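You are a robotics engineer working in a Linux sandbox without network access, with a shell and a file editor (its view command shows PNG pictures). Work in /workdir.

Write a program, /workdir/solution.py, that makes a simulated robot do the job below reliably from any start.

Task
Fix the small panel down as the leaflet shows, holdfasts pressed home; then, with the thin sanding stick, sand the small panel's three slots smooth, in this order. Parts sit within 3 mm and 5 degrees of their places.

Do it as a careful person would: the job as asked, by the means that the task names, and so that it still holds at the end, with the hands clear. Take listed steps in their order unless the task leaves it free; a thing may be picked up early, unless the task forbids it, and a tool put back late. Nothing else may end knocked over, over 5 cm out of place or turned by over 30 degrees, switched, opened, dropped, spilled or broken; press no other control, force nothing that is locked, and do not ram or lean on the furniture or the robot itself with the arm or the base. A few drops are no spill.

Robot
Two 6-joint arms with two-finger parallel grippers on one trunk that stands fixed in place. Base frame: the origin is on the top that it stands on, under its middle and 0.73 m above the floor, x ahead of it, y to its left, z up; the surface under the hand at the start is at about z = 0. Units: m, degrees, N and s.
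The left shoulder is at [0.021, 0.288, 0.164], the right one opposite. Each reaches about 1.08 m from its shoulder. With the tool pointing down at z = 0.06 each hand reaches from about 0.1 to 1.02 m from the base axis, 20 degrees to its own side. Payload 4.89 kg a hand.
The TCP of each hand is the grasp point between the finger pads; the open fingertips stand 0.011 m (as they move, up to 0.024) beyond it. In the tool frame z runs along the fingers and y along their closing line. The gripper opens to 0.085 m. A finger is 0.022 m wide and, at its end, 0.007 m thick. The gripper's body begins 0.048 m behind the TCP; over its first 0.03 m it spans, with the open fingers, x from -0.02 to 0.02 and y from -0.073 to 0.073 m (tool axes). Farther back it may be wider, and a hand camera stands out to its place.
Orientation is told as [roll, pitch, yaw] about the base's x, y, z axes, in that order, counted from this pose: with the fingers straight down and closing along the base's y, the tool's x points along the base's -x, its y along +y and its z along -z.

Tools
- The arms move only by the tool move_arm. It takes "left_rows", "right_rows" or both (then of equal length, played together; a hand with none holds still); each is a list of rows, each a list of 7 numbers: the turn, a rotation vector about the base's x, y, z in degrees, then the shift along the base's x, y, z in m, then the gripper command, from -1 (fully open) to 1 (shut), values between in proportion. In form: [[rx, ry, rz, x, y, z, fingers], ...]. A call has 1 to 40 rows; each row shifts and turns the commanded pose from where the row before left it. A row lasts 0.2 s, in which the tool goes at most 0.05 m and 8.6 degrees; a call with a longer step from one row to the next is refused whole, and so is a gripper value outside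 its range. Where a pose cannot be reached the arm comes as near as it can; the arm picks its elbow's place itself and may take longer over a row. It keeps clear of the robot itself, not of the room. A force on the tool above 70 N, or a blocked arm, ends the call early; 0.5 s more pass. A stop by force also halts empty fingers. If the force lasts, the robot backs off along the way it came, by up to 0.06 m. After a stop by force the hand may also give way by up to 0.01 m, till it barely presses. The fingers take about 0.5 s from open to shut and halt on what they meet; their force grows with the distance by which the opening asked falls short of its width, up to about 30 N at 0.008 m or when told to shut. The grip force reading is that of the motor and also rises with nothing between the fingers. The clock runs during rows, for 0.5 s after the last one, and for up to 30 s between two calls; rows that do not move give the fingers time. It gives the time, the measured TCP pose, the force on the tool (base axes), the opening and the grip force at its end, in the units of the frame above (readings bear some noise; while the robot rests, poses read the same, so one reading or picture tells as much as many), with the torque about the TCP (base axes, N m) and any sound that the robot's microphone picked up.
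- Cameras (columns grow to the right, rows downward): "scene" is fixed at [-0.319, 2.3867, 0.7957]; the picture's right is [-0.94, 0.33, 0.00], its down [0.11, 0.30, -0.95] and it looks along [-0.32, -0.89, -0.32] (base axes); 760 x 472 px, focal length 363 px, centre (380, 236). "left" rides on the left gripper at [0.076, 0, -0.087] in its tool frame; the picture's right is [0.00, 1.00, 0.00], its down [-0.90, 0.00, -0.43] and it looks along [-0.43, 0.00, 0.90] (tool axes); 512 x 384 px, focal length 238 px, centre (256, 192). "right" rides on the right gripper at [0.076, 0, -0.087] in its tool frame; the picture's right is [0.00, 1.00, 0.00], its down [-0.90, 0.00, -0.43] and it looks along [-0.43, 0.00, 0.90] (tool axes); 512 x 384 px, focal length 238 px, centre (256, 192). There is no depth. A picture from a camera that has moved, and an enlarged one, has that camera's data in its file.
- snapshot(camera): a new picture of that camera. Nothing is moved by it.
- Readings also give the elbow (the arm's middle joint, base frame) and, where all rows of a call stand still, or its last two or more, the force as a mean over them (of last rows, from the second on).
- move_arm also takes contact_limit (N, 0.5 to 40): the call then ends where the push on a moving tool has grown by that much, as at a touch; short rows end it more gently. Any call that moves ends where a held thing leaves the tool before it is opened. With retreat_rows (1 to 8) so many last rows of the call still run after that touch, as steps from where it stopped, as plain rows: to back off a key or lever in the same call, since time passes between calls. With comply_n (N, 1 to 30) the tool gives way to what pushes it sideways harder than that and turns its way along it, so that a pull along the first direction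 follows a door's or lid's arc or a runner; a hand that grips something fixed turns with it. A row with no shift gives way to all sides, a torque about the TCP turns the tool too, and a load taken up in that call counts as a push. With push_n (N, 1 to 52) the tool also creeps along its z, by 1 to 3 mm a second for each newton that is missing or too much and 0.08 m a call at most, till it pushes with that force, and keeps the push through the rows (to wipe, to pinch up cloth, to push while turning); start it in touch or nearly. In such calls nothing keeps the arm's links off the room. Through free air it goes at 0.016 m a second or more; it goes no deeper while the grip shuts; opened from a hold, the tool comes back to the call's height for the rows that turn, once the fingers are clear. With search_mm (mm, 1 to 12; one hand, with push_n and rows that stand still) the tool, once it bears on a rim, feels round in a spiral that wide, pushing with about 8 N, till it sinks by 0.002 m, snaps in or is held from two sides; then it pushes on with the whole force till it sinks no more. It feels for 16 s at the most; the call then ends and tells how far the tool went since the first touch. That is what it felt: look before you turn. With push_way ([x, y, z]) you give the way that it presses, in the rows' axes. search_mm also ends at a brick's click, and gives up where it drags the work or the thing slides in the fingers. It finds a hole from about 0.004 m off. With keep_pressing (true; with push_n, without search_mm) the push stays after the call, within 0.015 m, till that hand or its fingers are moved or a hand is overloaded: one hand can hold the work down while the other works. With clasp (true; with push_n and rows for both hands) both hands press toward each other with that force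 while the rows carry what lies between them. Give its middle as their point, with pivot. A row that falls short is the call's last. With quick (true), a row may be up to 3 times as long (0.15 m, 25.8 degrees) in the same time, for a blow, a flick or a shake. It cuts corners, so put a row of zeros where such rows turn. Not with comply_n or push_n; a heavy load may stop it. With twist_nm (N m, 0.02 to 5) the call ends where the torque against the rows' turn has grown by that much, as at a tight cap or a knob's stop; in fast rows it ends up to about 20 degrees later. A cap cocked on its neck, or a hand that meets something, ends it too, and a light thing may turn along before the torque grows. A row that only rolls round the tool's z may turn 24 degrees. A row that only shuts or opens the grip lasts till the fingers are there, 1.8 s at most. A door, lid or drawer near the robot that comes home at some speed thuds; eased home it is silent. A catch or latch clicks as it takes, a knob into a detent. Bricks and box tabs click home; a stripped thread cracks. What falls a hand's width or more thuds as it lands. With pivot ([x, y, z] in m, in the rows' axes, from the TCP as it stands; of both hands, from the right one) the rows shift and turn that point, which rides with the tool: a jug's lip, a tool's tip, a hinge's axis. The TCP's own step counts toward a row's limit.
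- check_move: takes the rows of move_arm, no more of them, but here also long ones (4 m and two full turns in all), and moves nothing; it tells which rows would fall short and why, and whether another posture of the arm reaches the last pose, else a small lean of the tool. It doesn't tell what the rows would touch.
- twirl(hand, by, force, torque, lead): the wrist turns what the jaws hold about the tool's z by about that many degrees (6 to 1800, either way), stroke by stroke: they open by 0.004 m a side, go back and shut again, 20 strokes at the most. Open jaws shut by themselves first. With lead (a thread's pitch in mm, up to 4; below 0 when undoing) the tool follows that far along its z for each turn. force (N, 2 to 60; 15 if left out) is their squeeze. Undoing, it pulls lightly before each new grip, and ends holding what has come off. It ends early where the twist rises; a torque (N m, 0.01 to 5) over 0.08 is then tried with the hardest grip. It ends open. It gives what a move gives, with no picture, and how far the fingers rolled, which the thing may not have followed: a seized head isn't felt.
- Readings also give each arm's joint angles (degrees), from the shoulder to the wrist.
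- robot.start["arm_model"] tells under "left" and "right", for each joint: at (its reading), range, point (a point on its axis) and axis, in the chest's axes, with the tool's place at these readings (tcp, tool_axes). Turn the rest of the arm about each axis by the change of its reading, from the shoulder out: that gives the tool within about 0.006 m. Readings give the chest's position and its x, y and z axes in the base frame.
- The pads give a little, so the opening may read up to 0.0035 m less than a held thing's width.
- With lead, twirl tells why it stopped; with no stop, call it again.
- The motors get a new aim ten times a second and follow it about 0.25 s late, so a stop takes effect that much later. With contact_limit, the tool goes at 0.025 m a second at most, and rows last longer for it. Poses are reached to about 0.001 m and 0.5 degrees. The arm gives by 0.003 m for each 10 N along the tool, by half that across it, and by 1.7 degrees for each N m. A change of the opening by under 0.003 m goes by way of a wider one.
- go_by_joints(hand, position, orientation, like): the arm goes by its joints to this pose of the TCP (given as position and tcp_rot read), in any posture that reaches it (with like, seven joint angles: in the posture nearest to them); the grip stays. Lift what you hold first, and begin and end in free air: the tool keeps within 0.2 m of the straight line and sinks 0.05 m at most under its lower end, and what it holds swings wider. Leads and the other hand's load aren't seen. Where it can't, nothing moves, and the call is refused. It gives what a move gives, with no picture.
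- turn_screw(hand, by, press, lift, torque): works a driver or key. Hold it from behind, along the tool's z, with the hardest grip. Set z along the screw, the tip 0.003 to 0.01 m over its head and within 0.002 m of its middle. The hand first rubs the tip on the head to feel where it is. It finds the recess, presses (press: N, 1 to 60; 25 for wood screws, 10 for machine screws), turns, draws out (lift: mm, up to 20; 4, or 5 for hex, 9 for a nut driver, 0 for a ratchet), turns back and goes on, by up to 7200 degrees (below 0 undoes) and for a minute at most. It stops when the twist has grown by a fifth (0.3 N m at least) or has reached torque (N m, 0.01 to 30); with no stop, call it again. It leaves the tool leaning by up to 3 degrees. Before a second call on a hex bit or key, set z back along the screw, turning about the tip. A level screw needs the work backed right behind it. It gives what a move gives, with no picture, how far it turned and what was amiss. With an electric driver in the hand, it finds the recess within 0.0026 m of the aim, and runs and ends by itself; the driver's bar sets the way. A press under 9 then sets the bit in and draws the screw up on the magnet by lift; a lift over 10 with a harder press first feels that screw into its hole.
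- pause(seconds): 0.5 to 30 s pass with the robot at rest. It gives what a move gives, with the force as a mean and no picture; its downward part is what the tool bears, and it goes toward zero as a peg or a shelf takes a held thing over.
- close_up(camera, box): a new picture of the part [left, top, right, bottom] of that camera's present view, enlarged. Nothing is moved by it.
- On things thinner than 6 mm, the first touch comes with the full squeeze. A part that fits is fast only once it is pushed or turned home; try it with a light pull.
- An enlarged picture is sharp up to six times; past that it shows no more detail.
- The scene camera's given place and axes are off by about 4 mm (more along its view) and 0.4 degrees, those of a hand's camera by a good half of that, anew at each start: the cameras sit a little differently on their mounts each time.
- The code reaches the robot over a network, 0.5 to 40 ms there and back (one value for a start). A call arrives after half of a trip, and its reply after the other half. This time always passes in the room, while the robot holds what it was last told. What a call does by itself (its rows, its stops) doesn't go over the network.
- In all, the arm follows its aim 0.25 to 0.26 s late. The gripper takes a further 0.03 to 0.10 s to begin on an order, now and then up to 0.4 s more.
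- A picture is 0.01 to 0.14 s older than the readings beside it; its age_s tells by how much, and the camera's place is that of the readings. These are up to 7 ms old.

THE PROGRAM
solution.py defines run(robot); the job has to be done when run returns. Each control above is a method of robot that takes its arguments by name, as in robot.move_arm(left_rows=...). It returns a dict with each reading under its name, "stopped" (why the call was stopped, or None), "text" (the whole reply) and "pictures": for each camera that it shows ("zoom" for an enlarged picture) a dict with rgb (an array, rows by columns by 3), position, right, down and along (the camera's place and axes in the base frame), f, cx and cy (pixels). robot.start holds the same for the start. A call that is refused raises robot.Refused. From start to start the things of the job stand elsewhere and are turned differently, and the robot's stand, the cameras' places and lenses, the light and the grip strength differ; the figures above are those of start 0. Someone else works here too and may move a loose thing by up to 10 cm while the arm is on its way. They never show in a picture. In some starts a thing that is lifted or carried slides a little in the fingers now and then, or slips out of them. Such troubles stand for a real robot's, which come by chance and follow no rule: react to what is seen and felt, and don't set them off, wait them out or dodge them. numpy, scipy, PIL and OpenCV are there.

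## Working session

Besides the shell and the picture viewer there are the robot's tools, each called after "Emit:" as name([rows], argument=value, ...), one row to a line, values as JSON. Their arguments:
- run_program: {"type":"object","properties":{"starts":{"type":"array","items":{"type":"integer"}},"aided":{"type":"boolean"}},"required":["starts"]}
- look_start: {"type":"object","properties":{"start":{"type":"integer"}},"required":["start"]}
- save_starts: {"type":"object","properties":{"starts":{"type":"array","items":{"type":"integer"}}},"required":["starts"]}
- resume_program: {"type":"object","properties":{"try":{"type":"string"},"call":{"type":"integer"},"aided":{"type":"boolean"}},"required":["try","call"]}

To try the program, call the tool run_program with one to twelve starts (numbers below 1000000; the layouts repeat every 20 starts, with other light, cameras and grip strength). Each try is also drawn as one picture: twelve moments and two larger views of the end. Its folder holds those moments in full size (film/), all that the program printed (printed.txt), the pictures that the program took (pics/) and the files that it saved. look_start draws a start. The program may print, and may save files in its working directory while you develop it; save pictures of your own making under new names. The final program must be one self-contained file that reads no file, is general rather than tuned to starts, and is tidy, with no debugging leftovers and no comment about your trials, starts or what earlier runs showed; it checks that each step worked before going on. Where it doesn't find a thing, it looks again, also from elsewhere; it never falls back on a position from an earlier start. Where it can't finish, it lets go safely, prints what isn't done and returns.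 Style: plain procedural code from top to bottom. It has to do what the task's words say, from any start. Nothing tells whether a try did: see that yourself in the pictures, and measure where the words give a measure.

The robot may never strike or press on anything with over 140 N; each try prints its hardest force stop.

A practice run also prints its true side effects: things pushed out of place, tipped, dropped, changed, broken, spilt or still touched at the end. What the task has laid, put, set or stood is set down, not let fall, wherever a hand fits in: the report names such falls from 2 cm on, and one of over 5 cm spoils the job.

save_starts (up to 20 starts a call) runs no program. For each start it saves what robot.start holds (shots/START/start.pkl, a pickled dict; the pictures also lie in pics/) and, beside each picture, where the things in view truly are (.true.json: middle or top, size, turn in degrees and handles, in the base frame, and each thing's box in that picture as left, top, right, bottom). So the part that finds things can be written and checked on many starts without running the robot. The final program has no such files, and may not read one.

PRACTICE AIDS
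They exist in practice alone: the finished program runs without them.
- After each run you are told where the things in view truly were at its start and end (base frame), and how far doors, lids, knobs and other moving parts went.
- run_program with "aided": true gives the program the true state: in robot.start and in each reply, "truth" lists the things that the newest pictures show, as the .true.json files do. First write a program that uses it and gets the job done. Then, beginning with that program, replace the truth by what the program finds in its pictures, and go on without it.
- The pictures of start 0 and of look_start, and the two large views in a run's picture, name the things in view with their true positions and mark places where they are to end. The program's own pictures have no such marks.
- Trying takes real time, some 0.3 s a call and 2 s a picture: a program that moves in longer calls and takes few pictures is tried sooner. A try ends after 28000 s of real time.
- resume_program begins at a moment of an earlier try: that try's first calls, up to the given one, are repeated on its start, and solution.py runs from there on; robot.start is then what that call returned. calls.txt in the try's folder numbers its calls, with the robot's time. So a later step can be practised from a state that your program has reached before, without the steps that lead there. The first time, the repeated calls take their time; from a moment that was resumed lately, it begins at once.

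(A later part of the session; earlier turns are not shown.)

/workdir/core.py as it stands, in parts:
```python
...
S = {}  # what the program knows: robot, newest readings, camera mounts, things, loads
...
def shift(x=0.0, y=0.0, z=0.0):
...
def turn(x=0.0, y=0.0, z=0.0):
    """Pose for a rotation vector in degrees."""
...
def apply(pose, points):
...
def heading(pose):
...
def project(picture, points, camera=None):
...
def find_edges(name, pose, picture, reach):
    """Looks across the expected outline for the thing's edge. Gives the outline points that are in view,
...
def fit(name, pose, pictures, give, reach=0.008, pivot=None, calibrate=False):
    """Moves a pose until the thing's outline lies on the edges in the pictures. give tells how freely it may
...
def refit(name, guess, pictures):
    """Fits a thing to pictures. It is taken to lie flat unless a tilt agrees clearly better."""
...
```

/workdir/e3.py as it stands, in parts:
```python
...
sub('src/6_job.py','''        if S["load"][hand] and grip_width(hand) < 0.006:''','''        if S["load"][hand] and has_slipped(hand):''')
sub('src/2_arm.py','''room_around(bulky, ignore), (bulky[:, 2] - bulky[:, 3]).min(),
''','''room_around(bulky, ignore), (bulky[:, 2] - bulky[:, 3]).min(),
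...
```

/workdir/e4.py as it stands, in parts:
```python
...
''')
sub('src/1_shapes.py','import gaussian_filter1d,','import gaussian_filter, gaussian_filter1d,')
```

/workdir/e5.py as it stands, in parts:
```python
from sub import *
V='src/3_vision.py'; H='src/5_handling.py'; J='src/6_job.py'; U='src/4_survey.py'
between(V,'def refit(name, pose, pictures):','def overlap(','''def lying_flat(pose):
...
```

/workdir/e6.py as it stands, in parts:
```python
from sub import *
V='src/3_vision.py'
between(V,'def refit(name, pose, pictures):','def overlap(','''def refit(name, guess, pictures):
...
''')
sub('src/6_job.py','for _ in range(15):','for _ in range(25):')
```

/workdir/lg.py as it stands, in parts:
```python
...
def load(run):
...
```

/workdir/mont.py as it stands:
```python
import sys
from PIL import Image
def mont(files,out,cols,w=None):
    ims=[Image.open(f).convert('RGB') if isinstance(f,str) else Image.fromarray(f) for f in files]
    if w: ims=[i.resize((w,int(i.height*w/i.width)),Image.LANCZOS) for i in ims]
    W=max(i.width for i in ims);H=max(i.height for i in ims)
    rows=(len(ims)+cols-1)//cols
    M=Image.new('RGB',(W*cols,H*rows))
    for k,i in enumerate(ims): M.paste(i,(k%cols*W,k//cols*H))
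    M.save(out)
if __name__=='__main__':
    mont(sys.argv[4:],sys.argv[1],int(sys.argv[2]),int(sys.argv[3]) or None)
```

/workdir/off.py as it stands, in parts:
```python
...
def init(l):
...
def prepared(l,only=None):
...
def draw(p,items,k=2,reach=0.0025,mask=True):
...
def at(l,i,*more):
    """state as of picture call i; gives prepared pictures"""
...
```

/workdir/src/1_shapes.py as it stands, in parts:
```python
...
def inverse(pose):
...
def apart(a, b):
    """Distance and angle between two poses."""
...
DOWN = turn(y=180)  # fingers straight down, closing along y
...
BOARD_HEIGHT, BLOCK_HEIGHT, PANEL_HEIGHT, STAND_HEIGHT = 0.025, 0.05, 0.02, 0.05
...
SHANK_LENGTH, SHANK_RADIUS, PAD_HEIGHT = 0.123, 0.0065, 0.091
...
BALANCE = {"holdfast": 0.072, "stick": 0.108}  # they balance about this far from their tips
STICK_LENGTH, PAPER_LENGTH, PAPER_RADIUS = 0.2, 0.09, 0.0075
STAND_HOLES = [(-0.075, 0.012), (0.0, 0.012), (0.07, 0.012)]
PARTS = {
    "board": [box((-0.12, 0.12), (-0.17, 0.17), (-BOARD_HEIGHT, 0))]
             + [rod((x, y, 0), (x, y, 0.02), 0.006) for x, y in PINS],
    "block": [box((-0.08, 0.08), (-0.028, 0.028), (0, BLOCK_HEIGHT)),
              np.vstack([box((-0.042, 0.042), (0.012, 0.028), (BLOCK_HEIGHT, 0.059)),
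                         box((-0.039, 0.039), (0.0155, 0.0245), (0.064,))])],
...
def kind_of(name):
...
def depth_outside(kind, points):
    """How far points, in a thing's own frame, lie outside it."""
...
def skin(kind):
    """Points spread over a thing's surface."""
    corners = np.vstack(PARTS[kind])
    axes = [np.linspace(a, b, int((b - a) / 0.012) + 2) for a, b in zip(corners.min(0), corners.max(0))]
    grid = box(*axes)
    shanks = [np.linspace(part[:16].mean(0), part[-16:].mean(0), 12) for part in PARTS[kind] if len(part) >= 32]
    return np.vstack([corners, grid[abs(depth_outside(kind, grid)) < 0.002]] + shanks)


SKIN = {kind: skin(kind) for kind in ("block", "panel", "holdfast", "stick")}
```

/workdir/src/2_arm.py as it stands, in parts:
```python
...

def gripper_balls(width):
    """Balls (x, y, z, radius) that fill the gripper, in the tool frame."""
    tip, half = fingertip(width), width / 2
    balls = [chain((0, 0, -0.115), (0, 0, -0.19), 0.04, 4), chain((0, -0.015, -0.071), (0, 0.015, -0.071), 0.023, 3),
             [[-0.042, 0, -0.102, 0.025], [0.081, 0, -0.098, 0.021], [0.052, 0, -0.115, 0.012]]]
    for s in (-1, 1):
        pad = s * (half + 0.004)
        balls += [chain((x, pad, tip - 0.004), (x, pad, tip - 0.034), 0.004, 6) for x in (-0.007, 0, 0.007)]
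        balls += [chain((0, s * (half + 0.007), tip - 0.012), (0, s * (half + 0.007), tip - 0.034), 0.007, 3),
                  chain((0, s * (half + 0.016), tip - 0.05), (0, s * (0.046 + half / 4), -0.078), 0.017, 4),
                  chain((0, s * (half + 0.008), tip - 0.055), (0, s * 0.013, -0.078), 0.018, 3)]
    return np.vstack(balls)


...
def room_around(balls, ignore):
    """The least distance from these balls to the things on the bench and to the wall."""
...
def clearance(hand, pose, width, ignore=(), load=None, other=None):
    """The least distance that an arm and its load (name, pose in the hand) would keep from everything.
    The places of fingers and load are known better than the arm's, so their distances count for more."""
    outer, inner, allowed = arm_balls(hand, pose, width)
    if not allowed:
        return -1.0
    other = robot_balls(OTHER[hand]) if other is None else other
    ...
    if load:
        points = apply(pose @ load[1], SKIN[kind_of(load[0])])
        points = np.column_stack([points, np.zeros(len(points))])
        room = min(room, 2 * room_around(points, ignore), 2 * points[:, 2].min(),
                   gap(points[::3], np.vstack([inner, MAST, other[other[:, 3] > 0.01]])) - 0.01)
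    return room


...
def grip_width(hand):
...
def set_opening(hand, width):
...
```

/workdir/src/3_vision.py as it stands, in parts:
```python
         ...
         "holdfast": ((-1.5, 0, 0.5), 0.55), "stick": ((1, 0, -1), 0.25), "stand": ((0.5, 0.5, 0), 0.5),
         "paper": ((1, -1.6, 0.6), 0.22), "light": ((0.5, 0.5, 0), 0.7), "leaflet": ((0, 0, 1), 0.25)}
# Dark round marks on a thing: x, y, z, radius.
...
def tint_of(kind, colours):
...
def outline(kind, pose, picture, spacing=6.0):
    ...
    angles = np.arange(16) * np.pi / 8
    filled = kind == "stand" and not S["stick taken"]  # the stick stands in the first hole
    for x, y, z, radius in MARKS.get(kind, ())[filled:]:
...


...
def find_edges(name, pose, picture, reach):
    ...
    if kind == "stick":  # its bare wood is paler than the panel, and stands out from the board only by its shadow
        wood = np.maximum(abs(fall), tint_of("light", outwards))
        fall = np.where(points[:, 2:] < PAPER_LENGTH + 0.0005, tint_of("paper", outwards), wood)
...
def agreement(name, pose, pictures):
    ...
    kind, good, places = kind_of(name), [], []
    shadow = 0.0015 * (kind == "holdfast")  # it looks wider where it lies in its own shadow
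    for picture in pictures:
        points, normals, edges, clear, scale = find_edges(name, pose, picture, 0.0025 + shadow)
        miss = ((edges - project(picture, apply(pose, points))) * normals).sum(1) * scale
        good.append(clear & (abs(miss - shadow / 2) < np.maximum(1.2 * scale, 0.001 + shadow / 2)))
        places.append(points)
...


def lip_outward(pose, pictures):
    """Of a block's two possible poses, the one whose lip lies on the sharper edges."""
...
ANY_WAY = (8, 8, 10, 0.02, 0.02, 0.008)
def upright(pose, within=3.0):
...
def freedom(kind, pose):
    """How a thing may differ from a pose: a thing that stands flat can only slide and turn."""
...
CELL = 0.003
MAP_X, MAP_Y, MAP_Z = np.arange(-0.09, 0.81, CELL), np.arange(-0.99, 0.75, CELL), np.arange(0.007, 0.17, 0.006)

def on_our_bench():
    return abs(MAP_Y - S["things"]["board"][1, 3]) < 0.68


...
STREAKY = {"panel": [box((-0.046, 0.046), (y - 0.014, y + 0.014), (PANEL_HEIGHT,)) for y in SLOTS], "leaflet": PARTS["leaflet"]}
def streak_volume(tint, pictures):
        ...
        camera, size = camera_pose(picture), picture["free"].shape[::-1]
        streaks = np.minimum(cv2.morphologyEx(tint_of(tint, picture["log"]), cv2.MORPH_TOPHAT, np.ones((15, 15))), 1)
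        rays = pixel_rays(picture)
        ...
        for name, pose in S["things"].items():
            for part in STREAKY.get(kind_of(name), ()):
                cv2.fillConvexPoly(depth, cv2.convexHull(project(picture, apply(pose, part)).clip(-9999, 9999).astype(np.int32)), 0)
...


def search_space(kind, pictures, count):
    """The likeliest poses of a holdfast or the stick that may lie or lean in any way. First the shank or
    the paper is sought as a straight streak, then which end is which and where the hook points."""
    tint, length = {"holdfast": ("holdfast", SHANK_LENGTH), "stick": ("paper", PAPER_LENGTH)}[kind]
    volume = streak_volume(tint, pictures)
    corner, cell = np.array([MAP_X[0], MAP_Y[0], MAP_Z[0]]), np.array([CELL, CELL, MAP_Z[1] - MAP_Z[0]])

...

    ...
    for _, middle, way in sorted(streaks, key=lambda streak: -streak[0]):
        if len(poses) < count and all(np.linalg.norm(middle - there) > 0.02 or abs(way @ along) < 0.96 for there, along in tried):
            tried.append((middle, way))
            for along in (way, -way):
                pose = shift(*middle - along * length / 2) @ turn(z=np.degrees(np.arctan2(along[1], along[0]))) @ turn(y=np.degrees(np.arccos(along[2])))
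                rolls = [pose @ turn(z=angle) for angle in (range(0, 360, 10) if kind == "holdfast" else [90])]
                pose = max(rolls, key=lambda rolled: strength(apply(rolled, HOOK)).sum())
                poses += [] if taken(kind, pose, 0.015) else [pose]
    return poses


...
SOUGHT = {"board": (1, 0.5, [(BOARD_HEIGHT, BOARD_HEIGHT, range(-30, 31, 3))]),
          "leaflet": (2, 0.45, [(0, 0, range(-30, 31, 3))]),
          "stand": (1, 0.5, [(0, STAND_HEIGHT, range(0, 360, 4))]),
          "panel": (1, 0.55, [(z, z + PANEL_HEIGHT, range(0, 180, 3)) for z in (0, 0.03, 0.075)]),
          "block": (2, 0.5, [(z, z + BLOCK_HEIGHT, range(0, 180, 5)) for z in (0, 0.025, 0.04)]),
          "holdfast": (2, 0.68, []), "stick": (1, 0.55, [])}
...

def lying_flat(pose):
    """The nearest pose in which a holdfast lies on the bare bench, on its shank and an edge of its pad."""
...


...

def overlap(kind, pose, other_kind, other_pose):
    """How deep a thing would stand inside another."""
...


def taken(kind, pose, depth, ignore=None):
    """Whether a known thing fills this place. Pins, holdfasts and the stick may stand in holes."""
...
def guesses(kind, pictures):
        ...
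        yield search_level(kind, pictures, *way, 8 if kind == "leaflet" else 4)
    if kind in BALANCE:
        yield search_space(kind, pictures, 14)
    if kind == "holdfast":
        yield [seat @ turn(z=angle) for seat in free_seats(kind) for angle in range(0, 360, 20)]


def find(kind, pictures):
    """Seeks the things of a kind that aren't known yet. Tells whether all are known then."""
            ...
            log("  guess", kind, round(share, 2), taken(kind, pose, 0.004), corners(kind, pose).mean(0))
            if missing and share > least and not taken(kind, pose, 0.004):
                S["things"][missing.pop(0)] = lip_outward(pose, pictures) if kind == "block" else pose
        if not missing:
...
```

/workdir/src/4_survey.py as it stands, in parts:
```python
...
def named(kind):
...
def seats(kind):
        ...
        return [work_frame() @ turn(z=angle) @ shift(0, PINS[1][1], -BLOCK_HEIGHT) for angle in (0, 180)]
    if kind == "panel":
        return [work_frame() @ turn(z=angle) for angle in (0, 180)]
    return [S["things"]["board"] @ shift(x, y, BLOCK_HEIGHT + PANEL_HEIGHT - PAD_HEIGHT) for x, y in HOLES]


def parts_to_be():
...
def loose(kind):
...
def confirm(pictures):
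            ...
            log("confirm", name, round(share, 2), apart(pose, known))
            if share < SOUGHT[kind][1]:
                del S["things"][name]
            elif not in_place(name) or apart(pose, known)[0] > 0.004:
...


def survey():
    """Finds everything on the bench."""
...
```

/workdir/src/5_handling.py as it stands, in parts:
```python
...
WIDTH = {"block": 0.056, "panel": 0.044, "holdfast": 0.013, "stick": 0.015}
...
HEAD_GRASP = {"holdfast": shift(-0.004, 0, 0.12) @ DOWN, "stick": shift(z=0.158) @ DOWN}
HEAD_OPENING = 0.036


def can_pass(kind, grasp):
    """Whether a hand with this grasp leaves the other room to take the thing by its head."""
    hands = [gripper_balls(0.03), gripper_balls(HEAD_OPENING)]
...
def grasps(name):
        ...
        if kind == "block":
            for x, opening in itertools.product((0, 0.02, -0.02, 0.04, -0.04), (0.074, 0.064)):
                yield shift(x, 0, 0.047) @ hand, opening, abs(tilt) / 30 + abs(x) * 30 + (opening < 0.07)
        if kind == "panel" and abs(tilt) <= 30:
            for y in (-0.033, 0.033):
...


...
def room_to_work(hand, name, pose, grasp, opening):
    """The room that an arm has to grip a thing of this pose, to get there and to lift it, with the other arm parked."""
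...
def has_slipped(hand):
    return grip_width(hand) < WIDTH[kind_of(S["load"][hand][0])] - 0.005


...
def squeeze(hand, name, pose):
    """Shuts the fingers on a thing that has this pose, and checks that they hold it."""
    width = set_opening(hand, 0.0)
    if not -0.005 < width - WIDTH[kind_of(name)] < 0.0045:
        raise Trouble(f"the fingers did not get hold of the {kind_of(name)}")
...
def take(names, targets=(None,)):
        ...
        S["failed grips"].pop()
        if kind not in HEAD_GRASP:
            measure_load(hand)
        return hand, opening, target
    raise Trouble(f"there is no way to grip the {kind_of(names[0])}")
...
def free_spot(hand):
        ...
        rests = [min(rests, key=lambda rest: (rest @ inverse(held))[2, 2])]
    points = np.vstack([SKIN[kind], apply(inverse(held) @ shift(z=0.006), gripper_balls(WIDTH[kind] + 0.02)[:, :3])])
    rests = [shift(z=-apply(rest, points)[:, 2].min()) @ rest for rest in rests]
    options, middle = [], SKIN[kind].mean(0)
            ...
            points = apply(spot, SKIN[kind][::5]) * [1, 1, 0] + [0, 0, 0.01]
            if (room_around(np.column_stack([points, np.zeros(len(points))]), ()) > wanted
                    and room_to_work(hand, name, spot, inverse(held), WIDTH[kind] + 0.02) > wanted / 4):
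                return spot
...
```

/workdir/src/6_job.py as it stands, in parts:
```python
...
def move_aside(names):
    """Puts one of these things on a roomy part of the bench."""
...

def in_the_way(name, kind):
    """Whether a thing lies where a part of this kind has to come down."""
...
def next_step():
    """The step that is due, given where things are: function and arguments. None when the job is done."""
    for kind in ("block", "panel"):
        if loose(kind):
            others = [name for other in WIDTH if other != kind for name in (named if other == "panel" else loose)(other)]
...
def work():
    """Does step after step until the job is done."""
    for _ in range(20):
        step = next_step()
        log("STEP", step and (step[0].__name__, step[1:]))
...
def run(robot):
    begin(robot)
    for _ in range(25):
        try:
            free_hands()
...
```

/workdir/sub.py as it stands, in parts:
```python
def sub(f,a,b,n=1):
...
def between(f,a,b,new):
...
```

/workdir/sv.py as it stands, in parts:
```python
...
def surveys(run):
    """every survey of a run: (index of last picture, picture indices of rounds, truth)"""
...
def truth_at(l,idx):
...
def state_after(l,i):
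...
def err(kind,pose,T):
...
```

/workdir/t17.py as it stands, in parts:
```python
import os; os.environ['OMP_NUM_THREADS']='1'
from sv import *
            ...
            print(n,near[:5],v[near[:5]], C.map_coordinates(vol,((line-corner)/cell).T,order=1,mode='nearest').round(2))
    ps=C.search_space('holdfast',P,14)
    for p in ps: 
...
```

View /workdir/v/a.png

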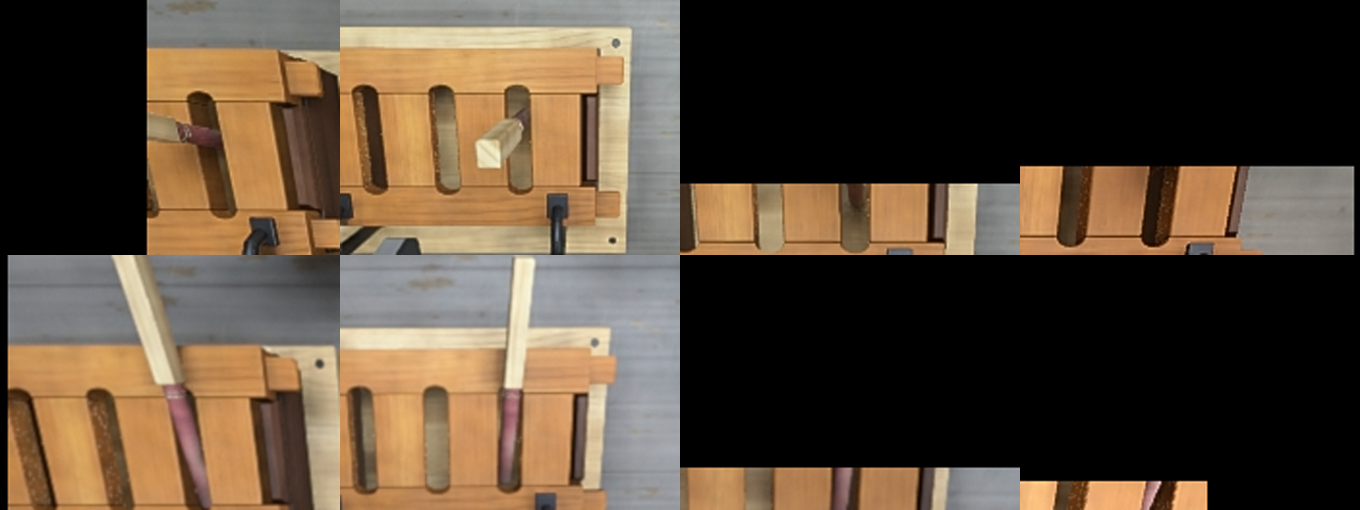

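View /workdir/v/b.png

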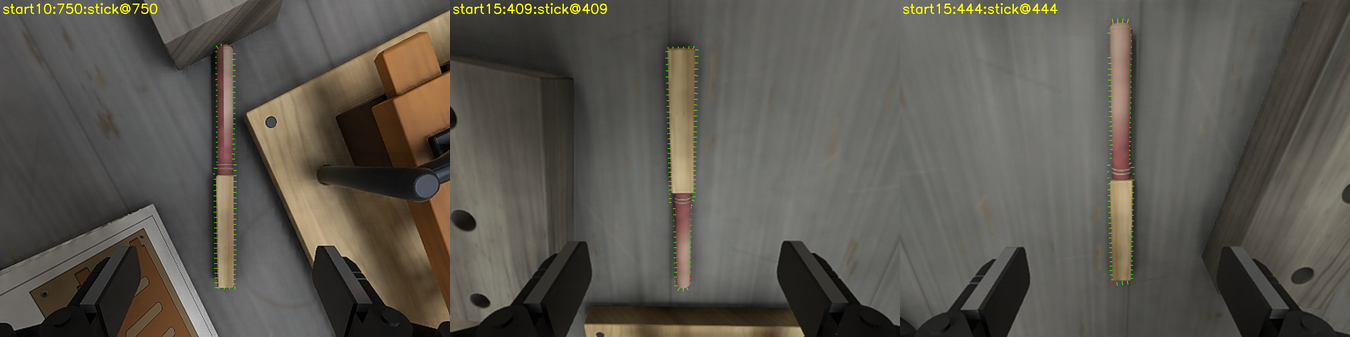

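```bash
cd /workdir && cat > t20.py <<'EOF'
from sv import *
from mont import mont
ims=[]
for run,i in (('020_start10',750),('020_start15',409),('020_start15',444)):
    l=load('runs/'+run); init(l); P=at(l,i,i-3); k=S['things']['stick']
    b,sb=C.refit('stick',k,P); print(k[:3].round(3).tolist(),'\n',b[:3].round(3).tolist(),sb,[ (o['centre'],o['size']) for o in truth_at(l,[i]) if 'stick' in o['name']])
    for p in P:
        im=draw(p,[('stick',b)],3,mask=False); u,v=(C.project(p,C.apply(b,(0,0,0.1)))*3).astype(int); ims.append(np.pad(im,((600,600),(600,600),(0,0)))[v+100:v+1100,u+480:u+720])
cv2.imwrite('v/a.png',np.hstack(ims)[...,::-1])
EOF
python3 t20.py
```

```text
[[-0.897, 0.054, 0.439, 0.446], [0.44, -0.0, 0.898, -0.125], [0.049, 0.999, -0.023, 0.014]] 
 [[-0.898, -0.049, 0.436, 0.447], [0.435, 0.044, 0.9, -0.125], [-0.063, 0.998, -0.018, 0.012]] 0.13891812557774846 [([0.49, -0.037, 0.009], [0.2, 0.018, 0.015])]
[[0.973, 0.229, 0.017, 0.357], [0.018, 0.0, -1.0, -0.11], [-0.229, 0.974, -0.004, 0.011]] 
 [[0.988, 0.15, 0.023, 0.357], [0.02, 0.019, -1.0, -0.11], [-0.15, 0.989, 0.016, 0.009]] 0.2211869776019044 [([0.359, -0.21, 0.008], [0.2, 0.018, 0.015])]
[[0.987, 0.157, 0.025, 0.357], [0.022, 0.021, -1.0, -0.109], [-0.157, 0.987, 0.017, 0.011]] 
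 [[0.992, 0.125, 0.019, 0.358], [0.02, -0.004, -1.0, -0.11], [-0.125, 0.992, -0.007, 0.012]] 0.45230186426946845 [([0.359, -0.21, 0.008], [0.2, 0.018, 0.015])]
```

View /workdir/v/a.png

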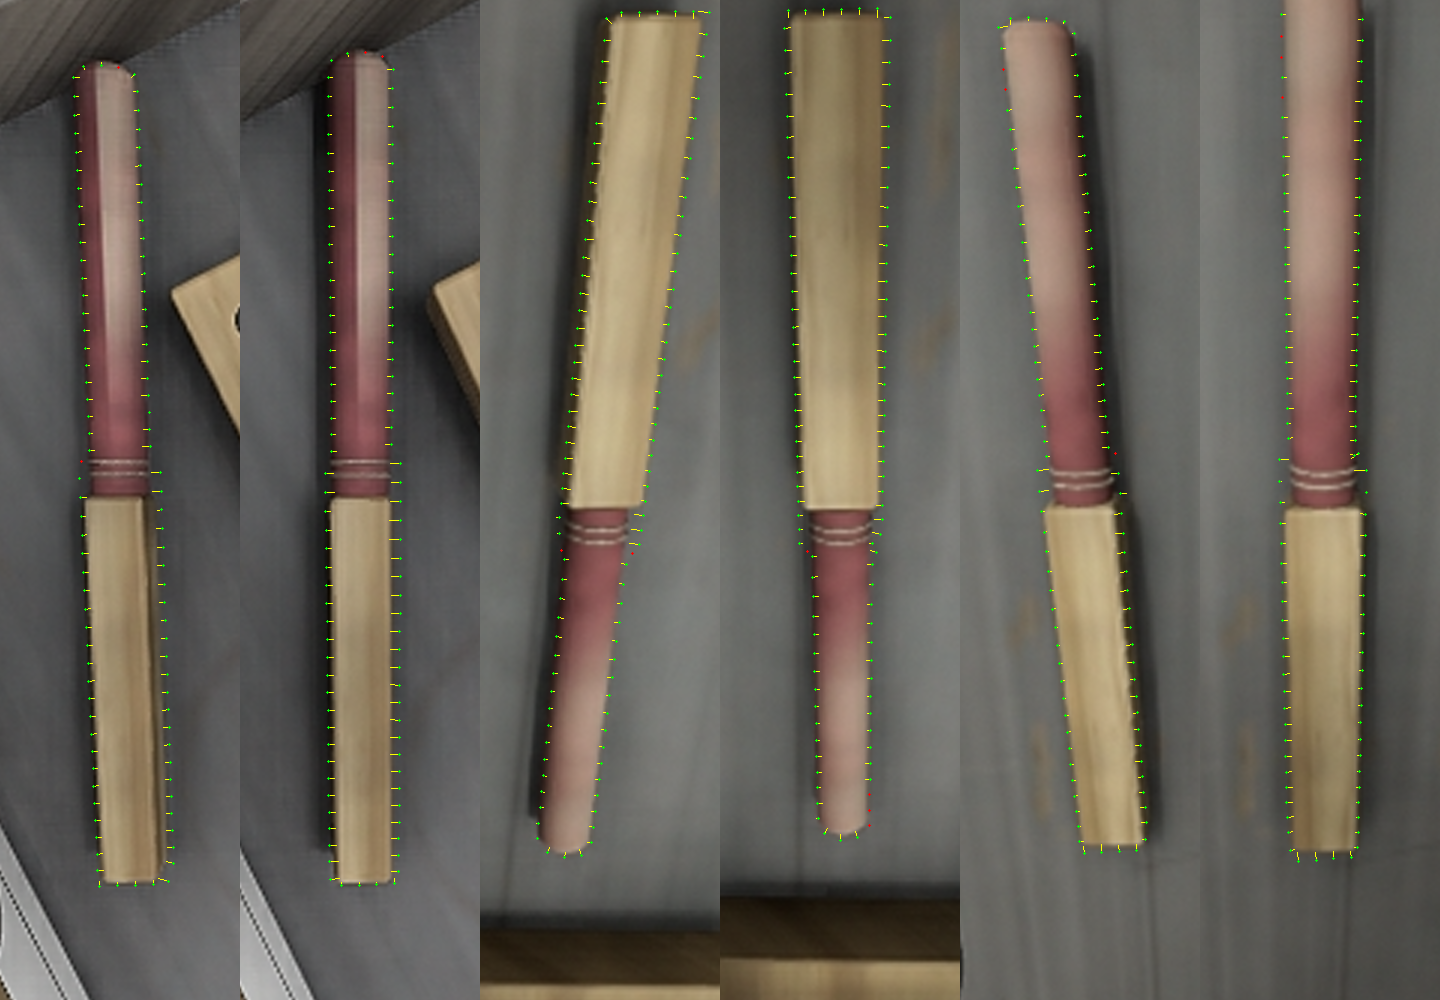

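```bash
cd /workdir && cat > t21.py <<'EOF'
from sv import *
for run,i,z,roll in (('020_start10',750,0.009,0),('020_start10',787,0.009,0),('020_start15',409,0.0075,90),('020_start15',444,0.0075,90)):
    l=load('runs/'+run); init(l); P=at(l,i,i-3); k=S['things']['stick']
    flat=C.shift(*k[:2,3],z)@C.turn(z=C.heading(k@C.turn(y=-90)))@C.turn(y=90)@C.turn(z=roll)
    b,sb=C.fit('stick',flat,P,C.ON_BENCH); print(run,i,round(sb,2),b[:3,3])
    for p in P:
        pts,n,e,cl,sc=C.find_edges('stick',b,p,0.004); miss=((e-C.project(p,C.apply(b,pts)))*n).sum(1)*sc*1000
        side=n[:,0]>0.7; o=n[:,0]<-0.7
        print('   ',[ (round(a*1000),round(float(np.median(miss[m&side&cl])+np.median(miss[m&o&cl])),1)) for a in np.arange(0,0.2,0.025) for m in [(pts[:,2]>a)&(pts[:,2]<a+0.025)] if (m&side&cl).any() and (m&o&cl).any()], 'ends',[round(float(np.median(miss[m])),1) for m in (pts[:,2]<1e-4,pts[:,2]>0.1999) if m.any()])
EOF
python3 t21.py
```

```text
020_start10 750 0.6 [ 0.4463 -0.1266  0.009 ]
    [(0, -1.8), (25, -2.0), (50, -2.2), (75, -3.0), (100, -1.1), (125, -4.5), (150, -4.4), (175, -1.3)] ends [-0.5, -0.9]
    [(0, -2.1), (25, -2.0), (50, -2.2), (75, -2.8), (100, -0.7), (125, -0.8), (150, -0.9), (175, -1.2)] ends [-1.0, -0.6]
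020_start10 787 0.74 [ 0.4451 -0.1286  0.009 ]
    [(0, -1.2), (25, -1.5), (50, -2.6), (75, -6.2), (100, -4.5), (125, -1.5), (150, -1.2), (175, -1.4)] ends [-1.5, 1.0]
    [(0, -1.4), (25, -1.6), (50, -2.2), (75, -2.5), (100, -0.4), (125, -0.6), (150, -0.6), (175, -0.8)] ends [-1.4, -1.8]
020_start15 409 0.66 [ 0.3562 -0.1099  0.0075]
    [(0, -1.9), (25, -1.9), (50, -2.3), (75, -3.5), (100, -4.2), (125, -4.1), (150, -4.1), (175, -4.1)] ends [-0.3, -0.6]
    [(0, -2.7), (25, -2.0), (50, -2.4), (75, -2.4), (100, -0.9), (125, -1.0), (150, -0.8), (175, -0.8)] ends [-0.8, -0.5]
020_start15 444 0.6 [ 0.3573 -0.1098  0.0075]
    [(0, -1.4), (25, -1.7), (50, -2.1), (75, -2.2), (100, -3.6), (125, -3.7), (150, -3.5), (175, -3.5)] ends [-0.3, -0.2]
    [(0, -1.8), (25, -1.6), (50, -2.2), (75, -2.7), (100, -0.7), (125, -0.8), (150, -0.8), (175, -1.0)] ends [-0.4, -0.1]
```

```bash
cd /workdir && cat > e7.py <<'EOF'
from sub import *
A='src/1_shapes.py'; V='src/3_vision.py'; H='src/5_handling.py'; J='src/6_job.py'; U='src/4_survey.py'
sub(A,'= 0.2, 0.09, 0.0075','= 0.2, 0.09, 0.0067')
sub(A,'''    """Points spread over a thing's surface."""''','''    """Points spread over a thing's surface, and some in its core."""''')
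sub(A,'''    return np.vstack([corners, grid[abs(depth_outside(kind, grid)) < 0.002]] + shanks)''','''    return np.vstack([corners, grid[abs(depth_outside(kind, grid)) < 0.002], [part.mean(0) for part in PARTS[kind]]] + shanks)''')
sub(A,'''SKIN = {kind''','''def top_face(pose):
    """The turn about a block's length, in quarters, that names its uppermost face: 0 if it stands upright."""
    return max((0, 90, 180, 270), key=lambda angle: (pose @ turn(x=angle))[2, 2])


SKIN = {kind''')
sub(V,'''    shadow = 0.0015 * (kind == "holdfast")  # it looks wider where it lies in its own shadow
''','''    shadow = {"holdfast": 0.0015, "stick": -0.0015}.get(kind, 0)  # shade makes dark things look wider, light ones narrower
''')
sub(V,'picture, 0.0025 + shadow)','picture, 0.0025 + abs(shadow))')
sub(V,'0.001 + shadow / 2)))','0.001 + abs(shadow) / 2)))')
sub(V,'np.arange(0.007, 0.17, 0.006)','np.arange(0.007, 0.23, 0.006)')
sub(V,'[1, 3]) < 0.68','[1, 3]) < 0.64')
sub(V,'''            for part in STREAKY.get(kind_of(name), ()):''','''            for part in STREAKY.get(kind_of(name), ()) if tint != "paper" or name != "panel" else ():''')
sub(V,'''        streaks = np.minimum(cv2.morphologyEx(tint_of(tint, picture["log"]), cv2.MORPH_TOPHAT, np.ones((15, 15))), 1)''',
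'''        width = 21 if tint == "wood" else 15
        streaks = np.minimum(cv2.morphologyEx(tint_of(tint, picture["log"]), cv2.MORPH_TOPHAT, np.ones((width, width))), 1)''')
sub(V,'"light": ((0.5, 0.5, 0), 0.7),','"wood": ((0.5, 0.5, 0), 0.7),')
sub(V,'tint_of("light", outwards)','tint_of("wood", outwards)')
sub(V,'''def search_space(kind, pictures, count):
    """The likeliest poses of a holdfast or the stick that may lie or lean in any way. First the shank or
    the paper is sought as a straight streak, then which end is which and where the hook points."""
    tint, length = {"holdfast": ("holdfast", SHANK_LENGTH), "stick": ("paper", PAPER_LENGTH)}[kind]
''','''# The straight parts of the thin things: tint, and how far from the tip each begins and ends.
STREAKS = {"holdfast": [("holdfast", 0, SHANK_LENGTH)], "stick": [("paper", 0, PAPER_LENGTH), ("wood", PAPER_LENGTH, STICK_LENGTH)]}


def search_space(kind, pictures, tint, begins, ends):
    """The likeliest poses of a holdfast or the stick that may lie or lean in any way. First a straight part
    is sought as a streak, then which end is which and where the hook points."""
    length = ends - begins
''')
sub(V,'if len(poses) < count and all(','if len(poses) < 14 and all(')
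sub(V,'shift(*middle - along * length / 2)','shift(*middle - along * (begins + ends) / 2)')
sub(V,'poses += [] if taken(kind, pose, 0.015) else [pose]','poses += [pose] if supported(kind, pose, 0.025) and not taken(kind, pose, 0.015) else []')
sub(V,'''    if kind in BALANCE:
        yield search_space(kind, pictures, 14)
''','''    for streak in STREAKS.get(kind, ()):
        yield search_space(kind, pictures, *streak)
''')
between(V,'def lying_flat(pose):','def overlap(','''# How the thin things lie on the bare bench: height of their axis, and their turn about it.
LYING = {"holdfast": [(SHANK_RADIUS, 83), (SHANK_RADIUS, -83)], "stick": [(0.0075, 90), (0.009, 0)]}


def lying_flat(kind, pose):
    """The poses in which a thin thing may lie on the bare bench, as far as they are close to this one."""
    along = shift(*apply(pose, (0, 0, BALANCE[kind]))[:2]) @ turn(z=heading(pose @ turn(y=-90))) @ turn(y=90) @ shift(z=-BALANCE[kind])
    flats = [shift(z=height) @ along @ turn(z=angle) for height, angle in LYING[kind]]
    return [flat for flat in flats if abs(apply(pose, [(0, 0, 0), (0, 0, 0.12)])[:, 2] - flat[2, 3]).max() < 0.02
            and (kind == "stick" or apart(pose, flat)[1] < 18)]


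def toppled(pose):
    """The poses in which a block would lie on a side or on its lip at the same place."""
    middle = shift(*apply(pose, (0, 0, BLOCK_HEIGHT / 2))) @ turn(z=heading(pose))
    return [middle @ turn(z=flip) @ turn(x=roll) @ shift(z=-BLOCK_HEIGHT / 2) for roll in (90, -90, 165) for flip in (0, 180)]


def refit(name, guess, pictures):
    """Fits a thing to pictures. It is taken to lie flat unless a tilt agrees clearly better."""
    kind = kind_of(name)
    pose, share = fit(name, guess, pictures, freedom(kind, guess), pivot=guess if kind == "stick" and upright(guess) else None)
    if kind in LYING:
        for flat, flat_share in sorted((fit(name, flat, pictures, ON_BENCH) for flat in lying_flat(kind, guess) or lying_flat(kind, pose)),
                                       key=lambda result: -result[1]):
            if flat_share > share - 0.12 and not taken(kind, flat, 0.003, name):
                return flat, flat_share
    if kind in ("block", "panel") and 0.15 < share < 0.75:
        guesses = [pose] + (toppled(pose) if kind == "block" and len(pictures) > 2 else [])
        tilted, tilted_share = max((fit(name, fit(name, guess, pictures, ANY_WAY, 0.016)[0], pictures, ANY_WAY) for guess in guesses),
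                                   key=lambda result: result[1])
        if tilted_share > share + 0.1:
            return tilted, tilted_share
    return pose, share


def supported(kind, pose, slack):
    """Whether a thing lies on the bench or leans on a known thing, rather than hanging in the air."""
    points = apply(pose, SKIN[kind])
    return points[:, 2].min() > -slack and (points[:, 2].max() < 0.02 + slack or room_around(balls_at(points), ()) < slack)


''')
sub(V,'''            if missing and share > least and not taken(kind, pose, 0.004):
                S["things"][missing.pop(0)] = lip_outward(pose, pictures) if kind == "block" else pose''',
'''            if missing and share > least and not taken(kind, pose, 0.004) and (kind not in LYING or supported(kind, pose, 0.01)):
                S["things"][missing.pop(0)] = lip_outward(pose, pictures) if kind == "block" and not top_face(pose) else pose''')
R='src/2_arm.py'
sub(R,'''def gripper_balls(width):''','''def balls_at(points):
    return np.column_stack([points, np.zeros(len(points))])


def gripper_balls(width):''')
sub(R,'''        points = apply(pose @ load[1], SKIN[kind_of(load[0])])
        points = np.column_stack([points, np.zeros(len(points))])
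''','''        points = balls_at(apply(pose @ load[1], SKIN[kind_of(load[0])]))
''')
sub(H,'room_around(np.column_stack([points, np.zeros(len(points))]), ()) > wanted','room_around(balls_at(points), ()) > wanted')
sub(H,'room_to_work(hand, name, spot, inverse(held), WIDTH[kind] + 0.02) > wanted / 4','room_to_work(hand, name, shift(z=0.008) @ spot, inverse(held), opening) > wanted / 4')
sub(H,'''    points = np.vstack([SKIN[kind], apply(inverse(held) @ shift(z=0.006), gripper_balls(WIDTH[kind] + 0.02)[:, :3])])
''','''    opening = grip_width(hand) + 0.016
    points = np.vstack([SKIN[kind], apply(inverse(held) @ shift(z=0.006), gripper_balls(opening)[:, :3])])
''')
sub(H,'''    if kind not in HEAD_GRASP:
        rests = [np.eye(4)]
''','''    if kind == "panel":
        rests = [np.eye(4)]
    elif kind == "block":
        rests = [turn(x=TURNING_UP[top_face(DOWN @ held)])]
''')
sub(H,'''HEAD_OPENING = 0.036
''','''HEAD_OPENING = 0.036
# By a block's top face: its width for the fingers, and the tilt at which it is set down so as to tip nearer to upright.
BLOCK_WIDTH = {0: 0.056, 90: 0.05, 180: 0.056, 270: 0.064}
TURNING_UP = {0: 0, 90: -35, 180: 125, 270: 35}
''')
sub(H,'''            for x, opening in itertools.product((0, 0.02, -0.02, 0.04, -0.04), (0.074, 0.064)):
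                yield shift(x, 0, 0.047) @ hand, opening, abs(tilt) / 30 + abs(x) * 30 + (opening < 0.07)
''','''            face = top_face(pose)
            top = shift(z=BLOCK_WIDTH[face] / 2) @ turn(x=face) @ shift(z=0.025) if face % 180 else shift(z=0.025) @ turn(x=face) @ shift(z=0.022)
            for x, spare in itertools.product((0, 0.02, -0.02) + (0.04, -0.04) * (face != 270), (0.018, 0.008)):
                yield top @ shift(x) @ hand, BLOCK_WIDTH[face] + spare, abs(tilt) / 30 + abs(x) * 30 + (spare < 0.01)
''')
sub(H,'''< WIDTH[kind_of(S["load"][hand][0])] - 0.005''','''< 0.65 * WIDTH[kind_of(S["load"][hand][0])]''')
sub(H,'''    width = set_opening(hand, 0.0)
    if not -0.005 < width - WIDTH[kind_of(name)] < 0.0045:''','''    width = BLOCK_WIDTH[top_face(pose)] if kind_of(name) == "block" else WIDTH[kind_of(name)]
    if not -0.005 < set_opening(hand, 0.0) - width < 0.0045:''')
sub(J,'''def in_the_way(name, kind):''','''def turn_up(names):
    """Turns one of these toppled blocks by a quarter, and looks how it has come to lie."""
    move_aside(names)
    survey()


def in_the_way(name, kind):''')
sub(J,'''    for kind in ("block", "panel"):
        if loose(kind):''','''    fallen = [name for name in named("block") if top_face(S["things"][name])]
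    if fallen:
        return turn_up, fallen
    for kind in ("block", "panel"):
        if loose(kind):''')
sub(J,'''    for _ in range(20):
        step =''','''    for _ in range(25):
        step =''')
sub(U,'''            if share < SOUGHT[kind][1]:
                del''','''            if share < SOUGHT[kind][1] or kind == "block" and not upright(known, 20):
                del''')
sub('t17.py',"C.search_space('holdfast',P,14)","C.search_space('holdfast',P,*C.STREAKS['holdfast'][0])")
EOF
python3 e7.py && ./build.sh dev/keep.py dev/drop.py dev/rec.py && cat > t22.py <<'EOF'
# t22.py run:kind:k[,k..][:n] find one kind from scratch in a survey, others as known
import os; os.environ['OMP_NUM_THREADS']='1'
from sv import *
import sys
D=[]; C.log=lambda *a:D.append(a)
for a in sys.argv[1:]:
    run,kind,ks,*n=a.split(':'); l,sv=surveys('runs/'+run)
    for k in map(int,ks.split(',')):
        idx=sv[k]; S.update(pickle.loads(pickle.dumps(l[idx[0]][2]['S'])) if k else state_after(l,idx[-1])); P=list(prepared(l[:idx[-1]+1],set(idx[:int(n[0]) if n else 7])).values()); T=truth_at(l,idx)
        S['load']={h:None for h in C.HANDS}; S['stick taken']=l[idx[0]][2]['S']['stick taken']
        for m in C.named(kind):
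            if m not in S['fast']: del S['things'][m]
        D.clear(); t=time.time(); C.find(kind,P)
        print(run,k,idx[0],'true',[(o['tilt'],o['centre'][2]) for o in T if kind in o['name']],'found',[('%d'%err(kind,S['things'][m],T),round(np.degrees(np.arccos(S['things'][m][2,2]))),C.top_face(S['things'][m])) for m in C.named(kind) if m not in S['fast']],
              ' '.join('%d%s@%d'%(d[2]*100,'T'*int(d[3]),min(np.linalg.norm(d[4]-o['centre']) for o in T if kind in o['name'])*1000) for d in sorted(D,key=lambda d:-d[2])[:6]),'%.0fs'%(time.time()-t),flush=True)
EOF
(timeout 570 python3 t22.py 020_start1:block:2,3 020_start5:block:1,2 020_start13:block:1,2 020_start18:block:1,2 020_start16:block:0 > o1.txt 2>&1 & timeout 570 python3 t22.py 020_start4:stick:1,3 020_start7:stick:7,8 020_start10:stick:5,6 020_start15:stick:1 018_start8:stick:2,3 > o2.txt 2>&1; wait; cat o1.txt o2.txt)
```

```text
020_start1 2 149 true [(163, 0.026), (0, 0.057)] found [('1', 161, 180), ('1', 1, 0)] 97@1 94@1 94T@1 94T@1 9s
020_start1 3 199 true [(163, 0.026), (0, 0.057)] found [('1', 161, 180), ('1', 0, 0)] 96@1 83T@12 82@1 59T@26 10s
020_start5 1 82 true [(171, 0.035), (0, 0.032)] found [('10', 83, 90), ('0', 0, 0)] 82@10 79@0 50T@33 50T@36 8s
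020_start5 2 133 true [(90, 0.053), (0, 0.032)] found [('1', 91, 270), ('0', 0, 0)] 87@1 87T@1 82@0 49T@33 8s
020_start13 1 82 true [(0, 0.032), (90, 0.028)] found [('12', 178, 180), ('5', 0, 0)] 82@12 81@5 77T@1 37T@30 5s
020_start13 2 157 true [(0, 0.057), (90, 0.028)] found [('1', 1, 0), ('2', 90, 90)] 95@1 94@2 88T@9 81T@5 52T@55 14T@39 11s
020_start18 1 81 true [(90, 0.053), (0, 0.032)] found [('1', 89, 270), ('0', 0, 0)] 97@1 97T@1 82@0 72T@9 8s
020_start18 2 125 true [(90, 0.053), (0, 0.032)] found [('0', 89, 270), ('0', 0, 0)] 96@0 96T@0 82@0 56T@21 10s
020_start16 0 9 true [(0, 0.032), (0, 0.032)] found [('2', 0, 0), ('0', 0, 0)] 93@2 93T@0 89@0 62T@34 8s
020_start4 1 386 true [(90, 0.125)] found [] 49@14 43@39 39@65 38T@47 35T@34 33T@19 15s
020_start4 3 482 true [(90, 0.125)] found [] 45T@14 36@36 36@42 35T@41 34@33 32@70 16s
020_start7 7 632 true [(90, 0.104)] found [] 75T@1 44@17 43T@102 42T@99 38T@18 38T@64 13s
020_start7 8 680 true [(90, 0.104)] found [] 74T@2 47T@99 40@23 40@83 38T@70 37T@67 14s
020_start10 5 611 true [(90, 0.1)] found [] 79@1 33@58 33@19 33@32 32@18 28@45 16s
020_start10 6 724 true [(90, 0.009)] found [('2', 90, 270)] 80@2 57T@99 35T@75 33T@147 27@250 26@118 9s
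020_start15 1 383 true [(180, 0.008)] found [('1', 90, 0)] 94@1 41T@98 34T@172 32T@202 30T@206 30T@222 8s
018_start8 2 472 true [(0, 0.058)] found [('1', 90, 270)] 91@1 35T@23 31T@175 30T@93 28T@50 27T@100 9s
018_start8 3 520 true [(0, 0.058)] found [('1', 90, 270)] 94@1 33T@38 31T@175 28T@51 28T@24 28T@100 8s
```

```bash
cd /workdir && ls && wc -l src/*.py && cat build.sh && cat t22.py
```

```text
base.py
build.sh
core.py
dbg.py
dev
ds.py
e1.py
e2.py
e3.py
e4.py
e5.py
e6.py
e7.py
fake.py
lg.py
lv.sh
mont.py
o1.txt
o2.txt
obs.pkl
off.py
pics
plan.py
pm.py
pv.py
rect.py
runs
sh.py
shots
solution.py
src
src_old1
src_old2
src_old3
src_old4
start0
state.sh
sub.py
sv.py
t10.py
t11.py
t12.py
t13.py
t14.py
t15.py
t16.py
t17.py
t18.py
t19.py
t2.py
t20.py
t21.py
t22.py
t3.py
t4.py
t5.py
t6.py
t7.py
t8.py
t9.py
th.py
tr.sh
v
vw.py
  142 src/1_shapes.py
  269 src/2_arm.py
  465 src/3_vision.py
  167 src/4_survey.py
  460 src/5_handling.py
  348 src/6_job.py
 1851 total
#!/bin/bash
# usage: build.sh [dev tail files...]   (no tails: final program, log lines stripped)
cd /workdir; cat src/*.py > core.py
if [ $# -eq 0 ]; then grep -v '^ *log(' core.py > solution.py; else cat core.py "$@" > solution.py; fi
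echo 'log = lambda *a: None' >> core.py
python3 -c "import solution"
# t22.py run:kind:k[,k..][:n] find one kind from scratch in a survey, others as known
import os; os.environ['OMP_NUM_THREADS']='1'
from sv import *
import sys
D=[]; C.log=lambda *a:D.append(a)
for a in sys.argv[1:]:
    run,kind,ks,*n=a.split(':'); l,sv=surveys('runs/'+run)
    for k in map(int,ks.split(',')):
        idx=sv[k]; S.update(pickle.loads(pickle.dumps(l[idx[0]][2]['S'])) if k else state_after(l,idx[-1])); P=list(prepared(l[:idx[-1]+1],set(idx[:int(n[0]) if n else 7])).values()); T=truth_at(l,idx)
        S['load']={h:None for h in C.HANDS}; S['stick taken']=l[idx[0]][2]['S']['stick taken']
        for m in C.named(kind):
            if m not in S['fast']: del S['things'][m]
        D.clear(); t=time.time(); C.find(kind,P)
        print(run,k,idx[0],'true',[(o['tilt'],o['centre'][2]) for o in T if kind in o['name']],'found',[('%d'%err(kind,S['things'][m],T),round(np.degrees(np.arccos(S['things'][m][2,2]))),C.top_face(S['things'][m])) for m in C.named(kind) if m not in S['fast']],
              ' '.join('%d%s@%d'%(d[2]*100,'T'*int(d[3]),min(np.linalg.norm(d[4]-o['centre']) for o in T if kind in o['name'])*1000) for d in sorted(D,key=lambda d:-d[2])[:6]),'%.0fs'%(time.time()-t),flush=True)
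```

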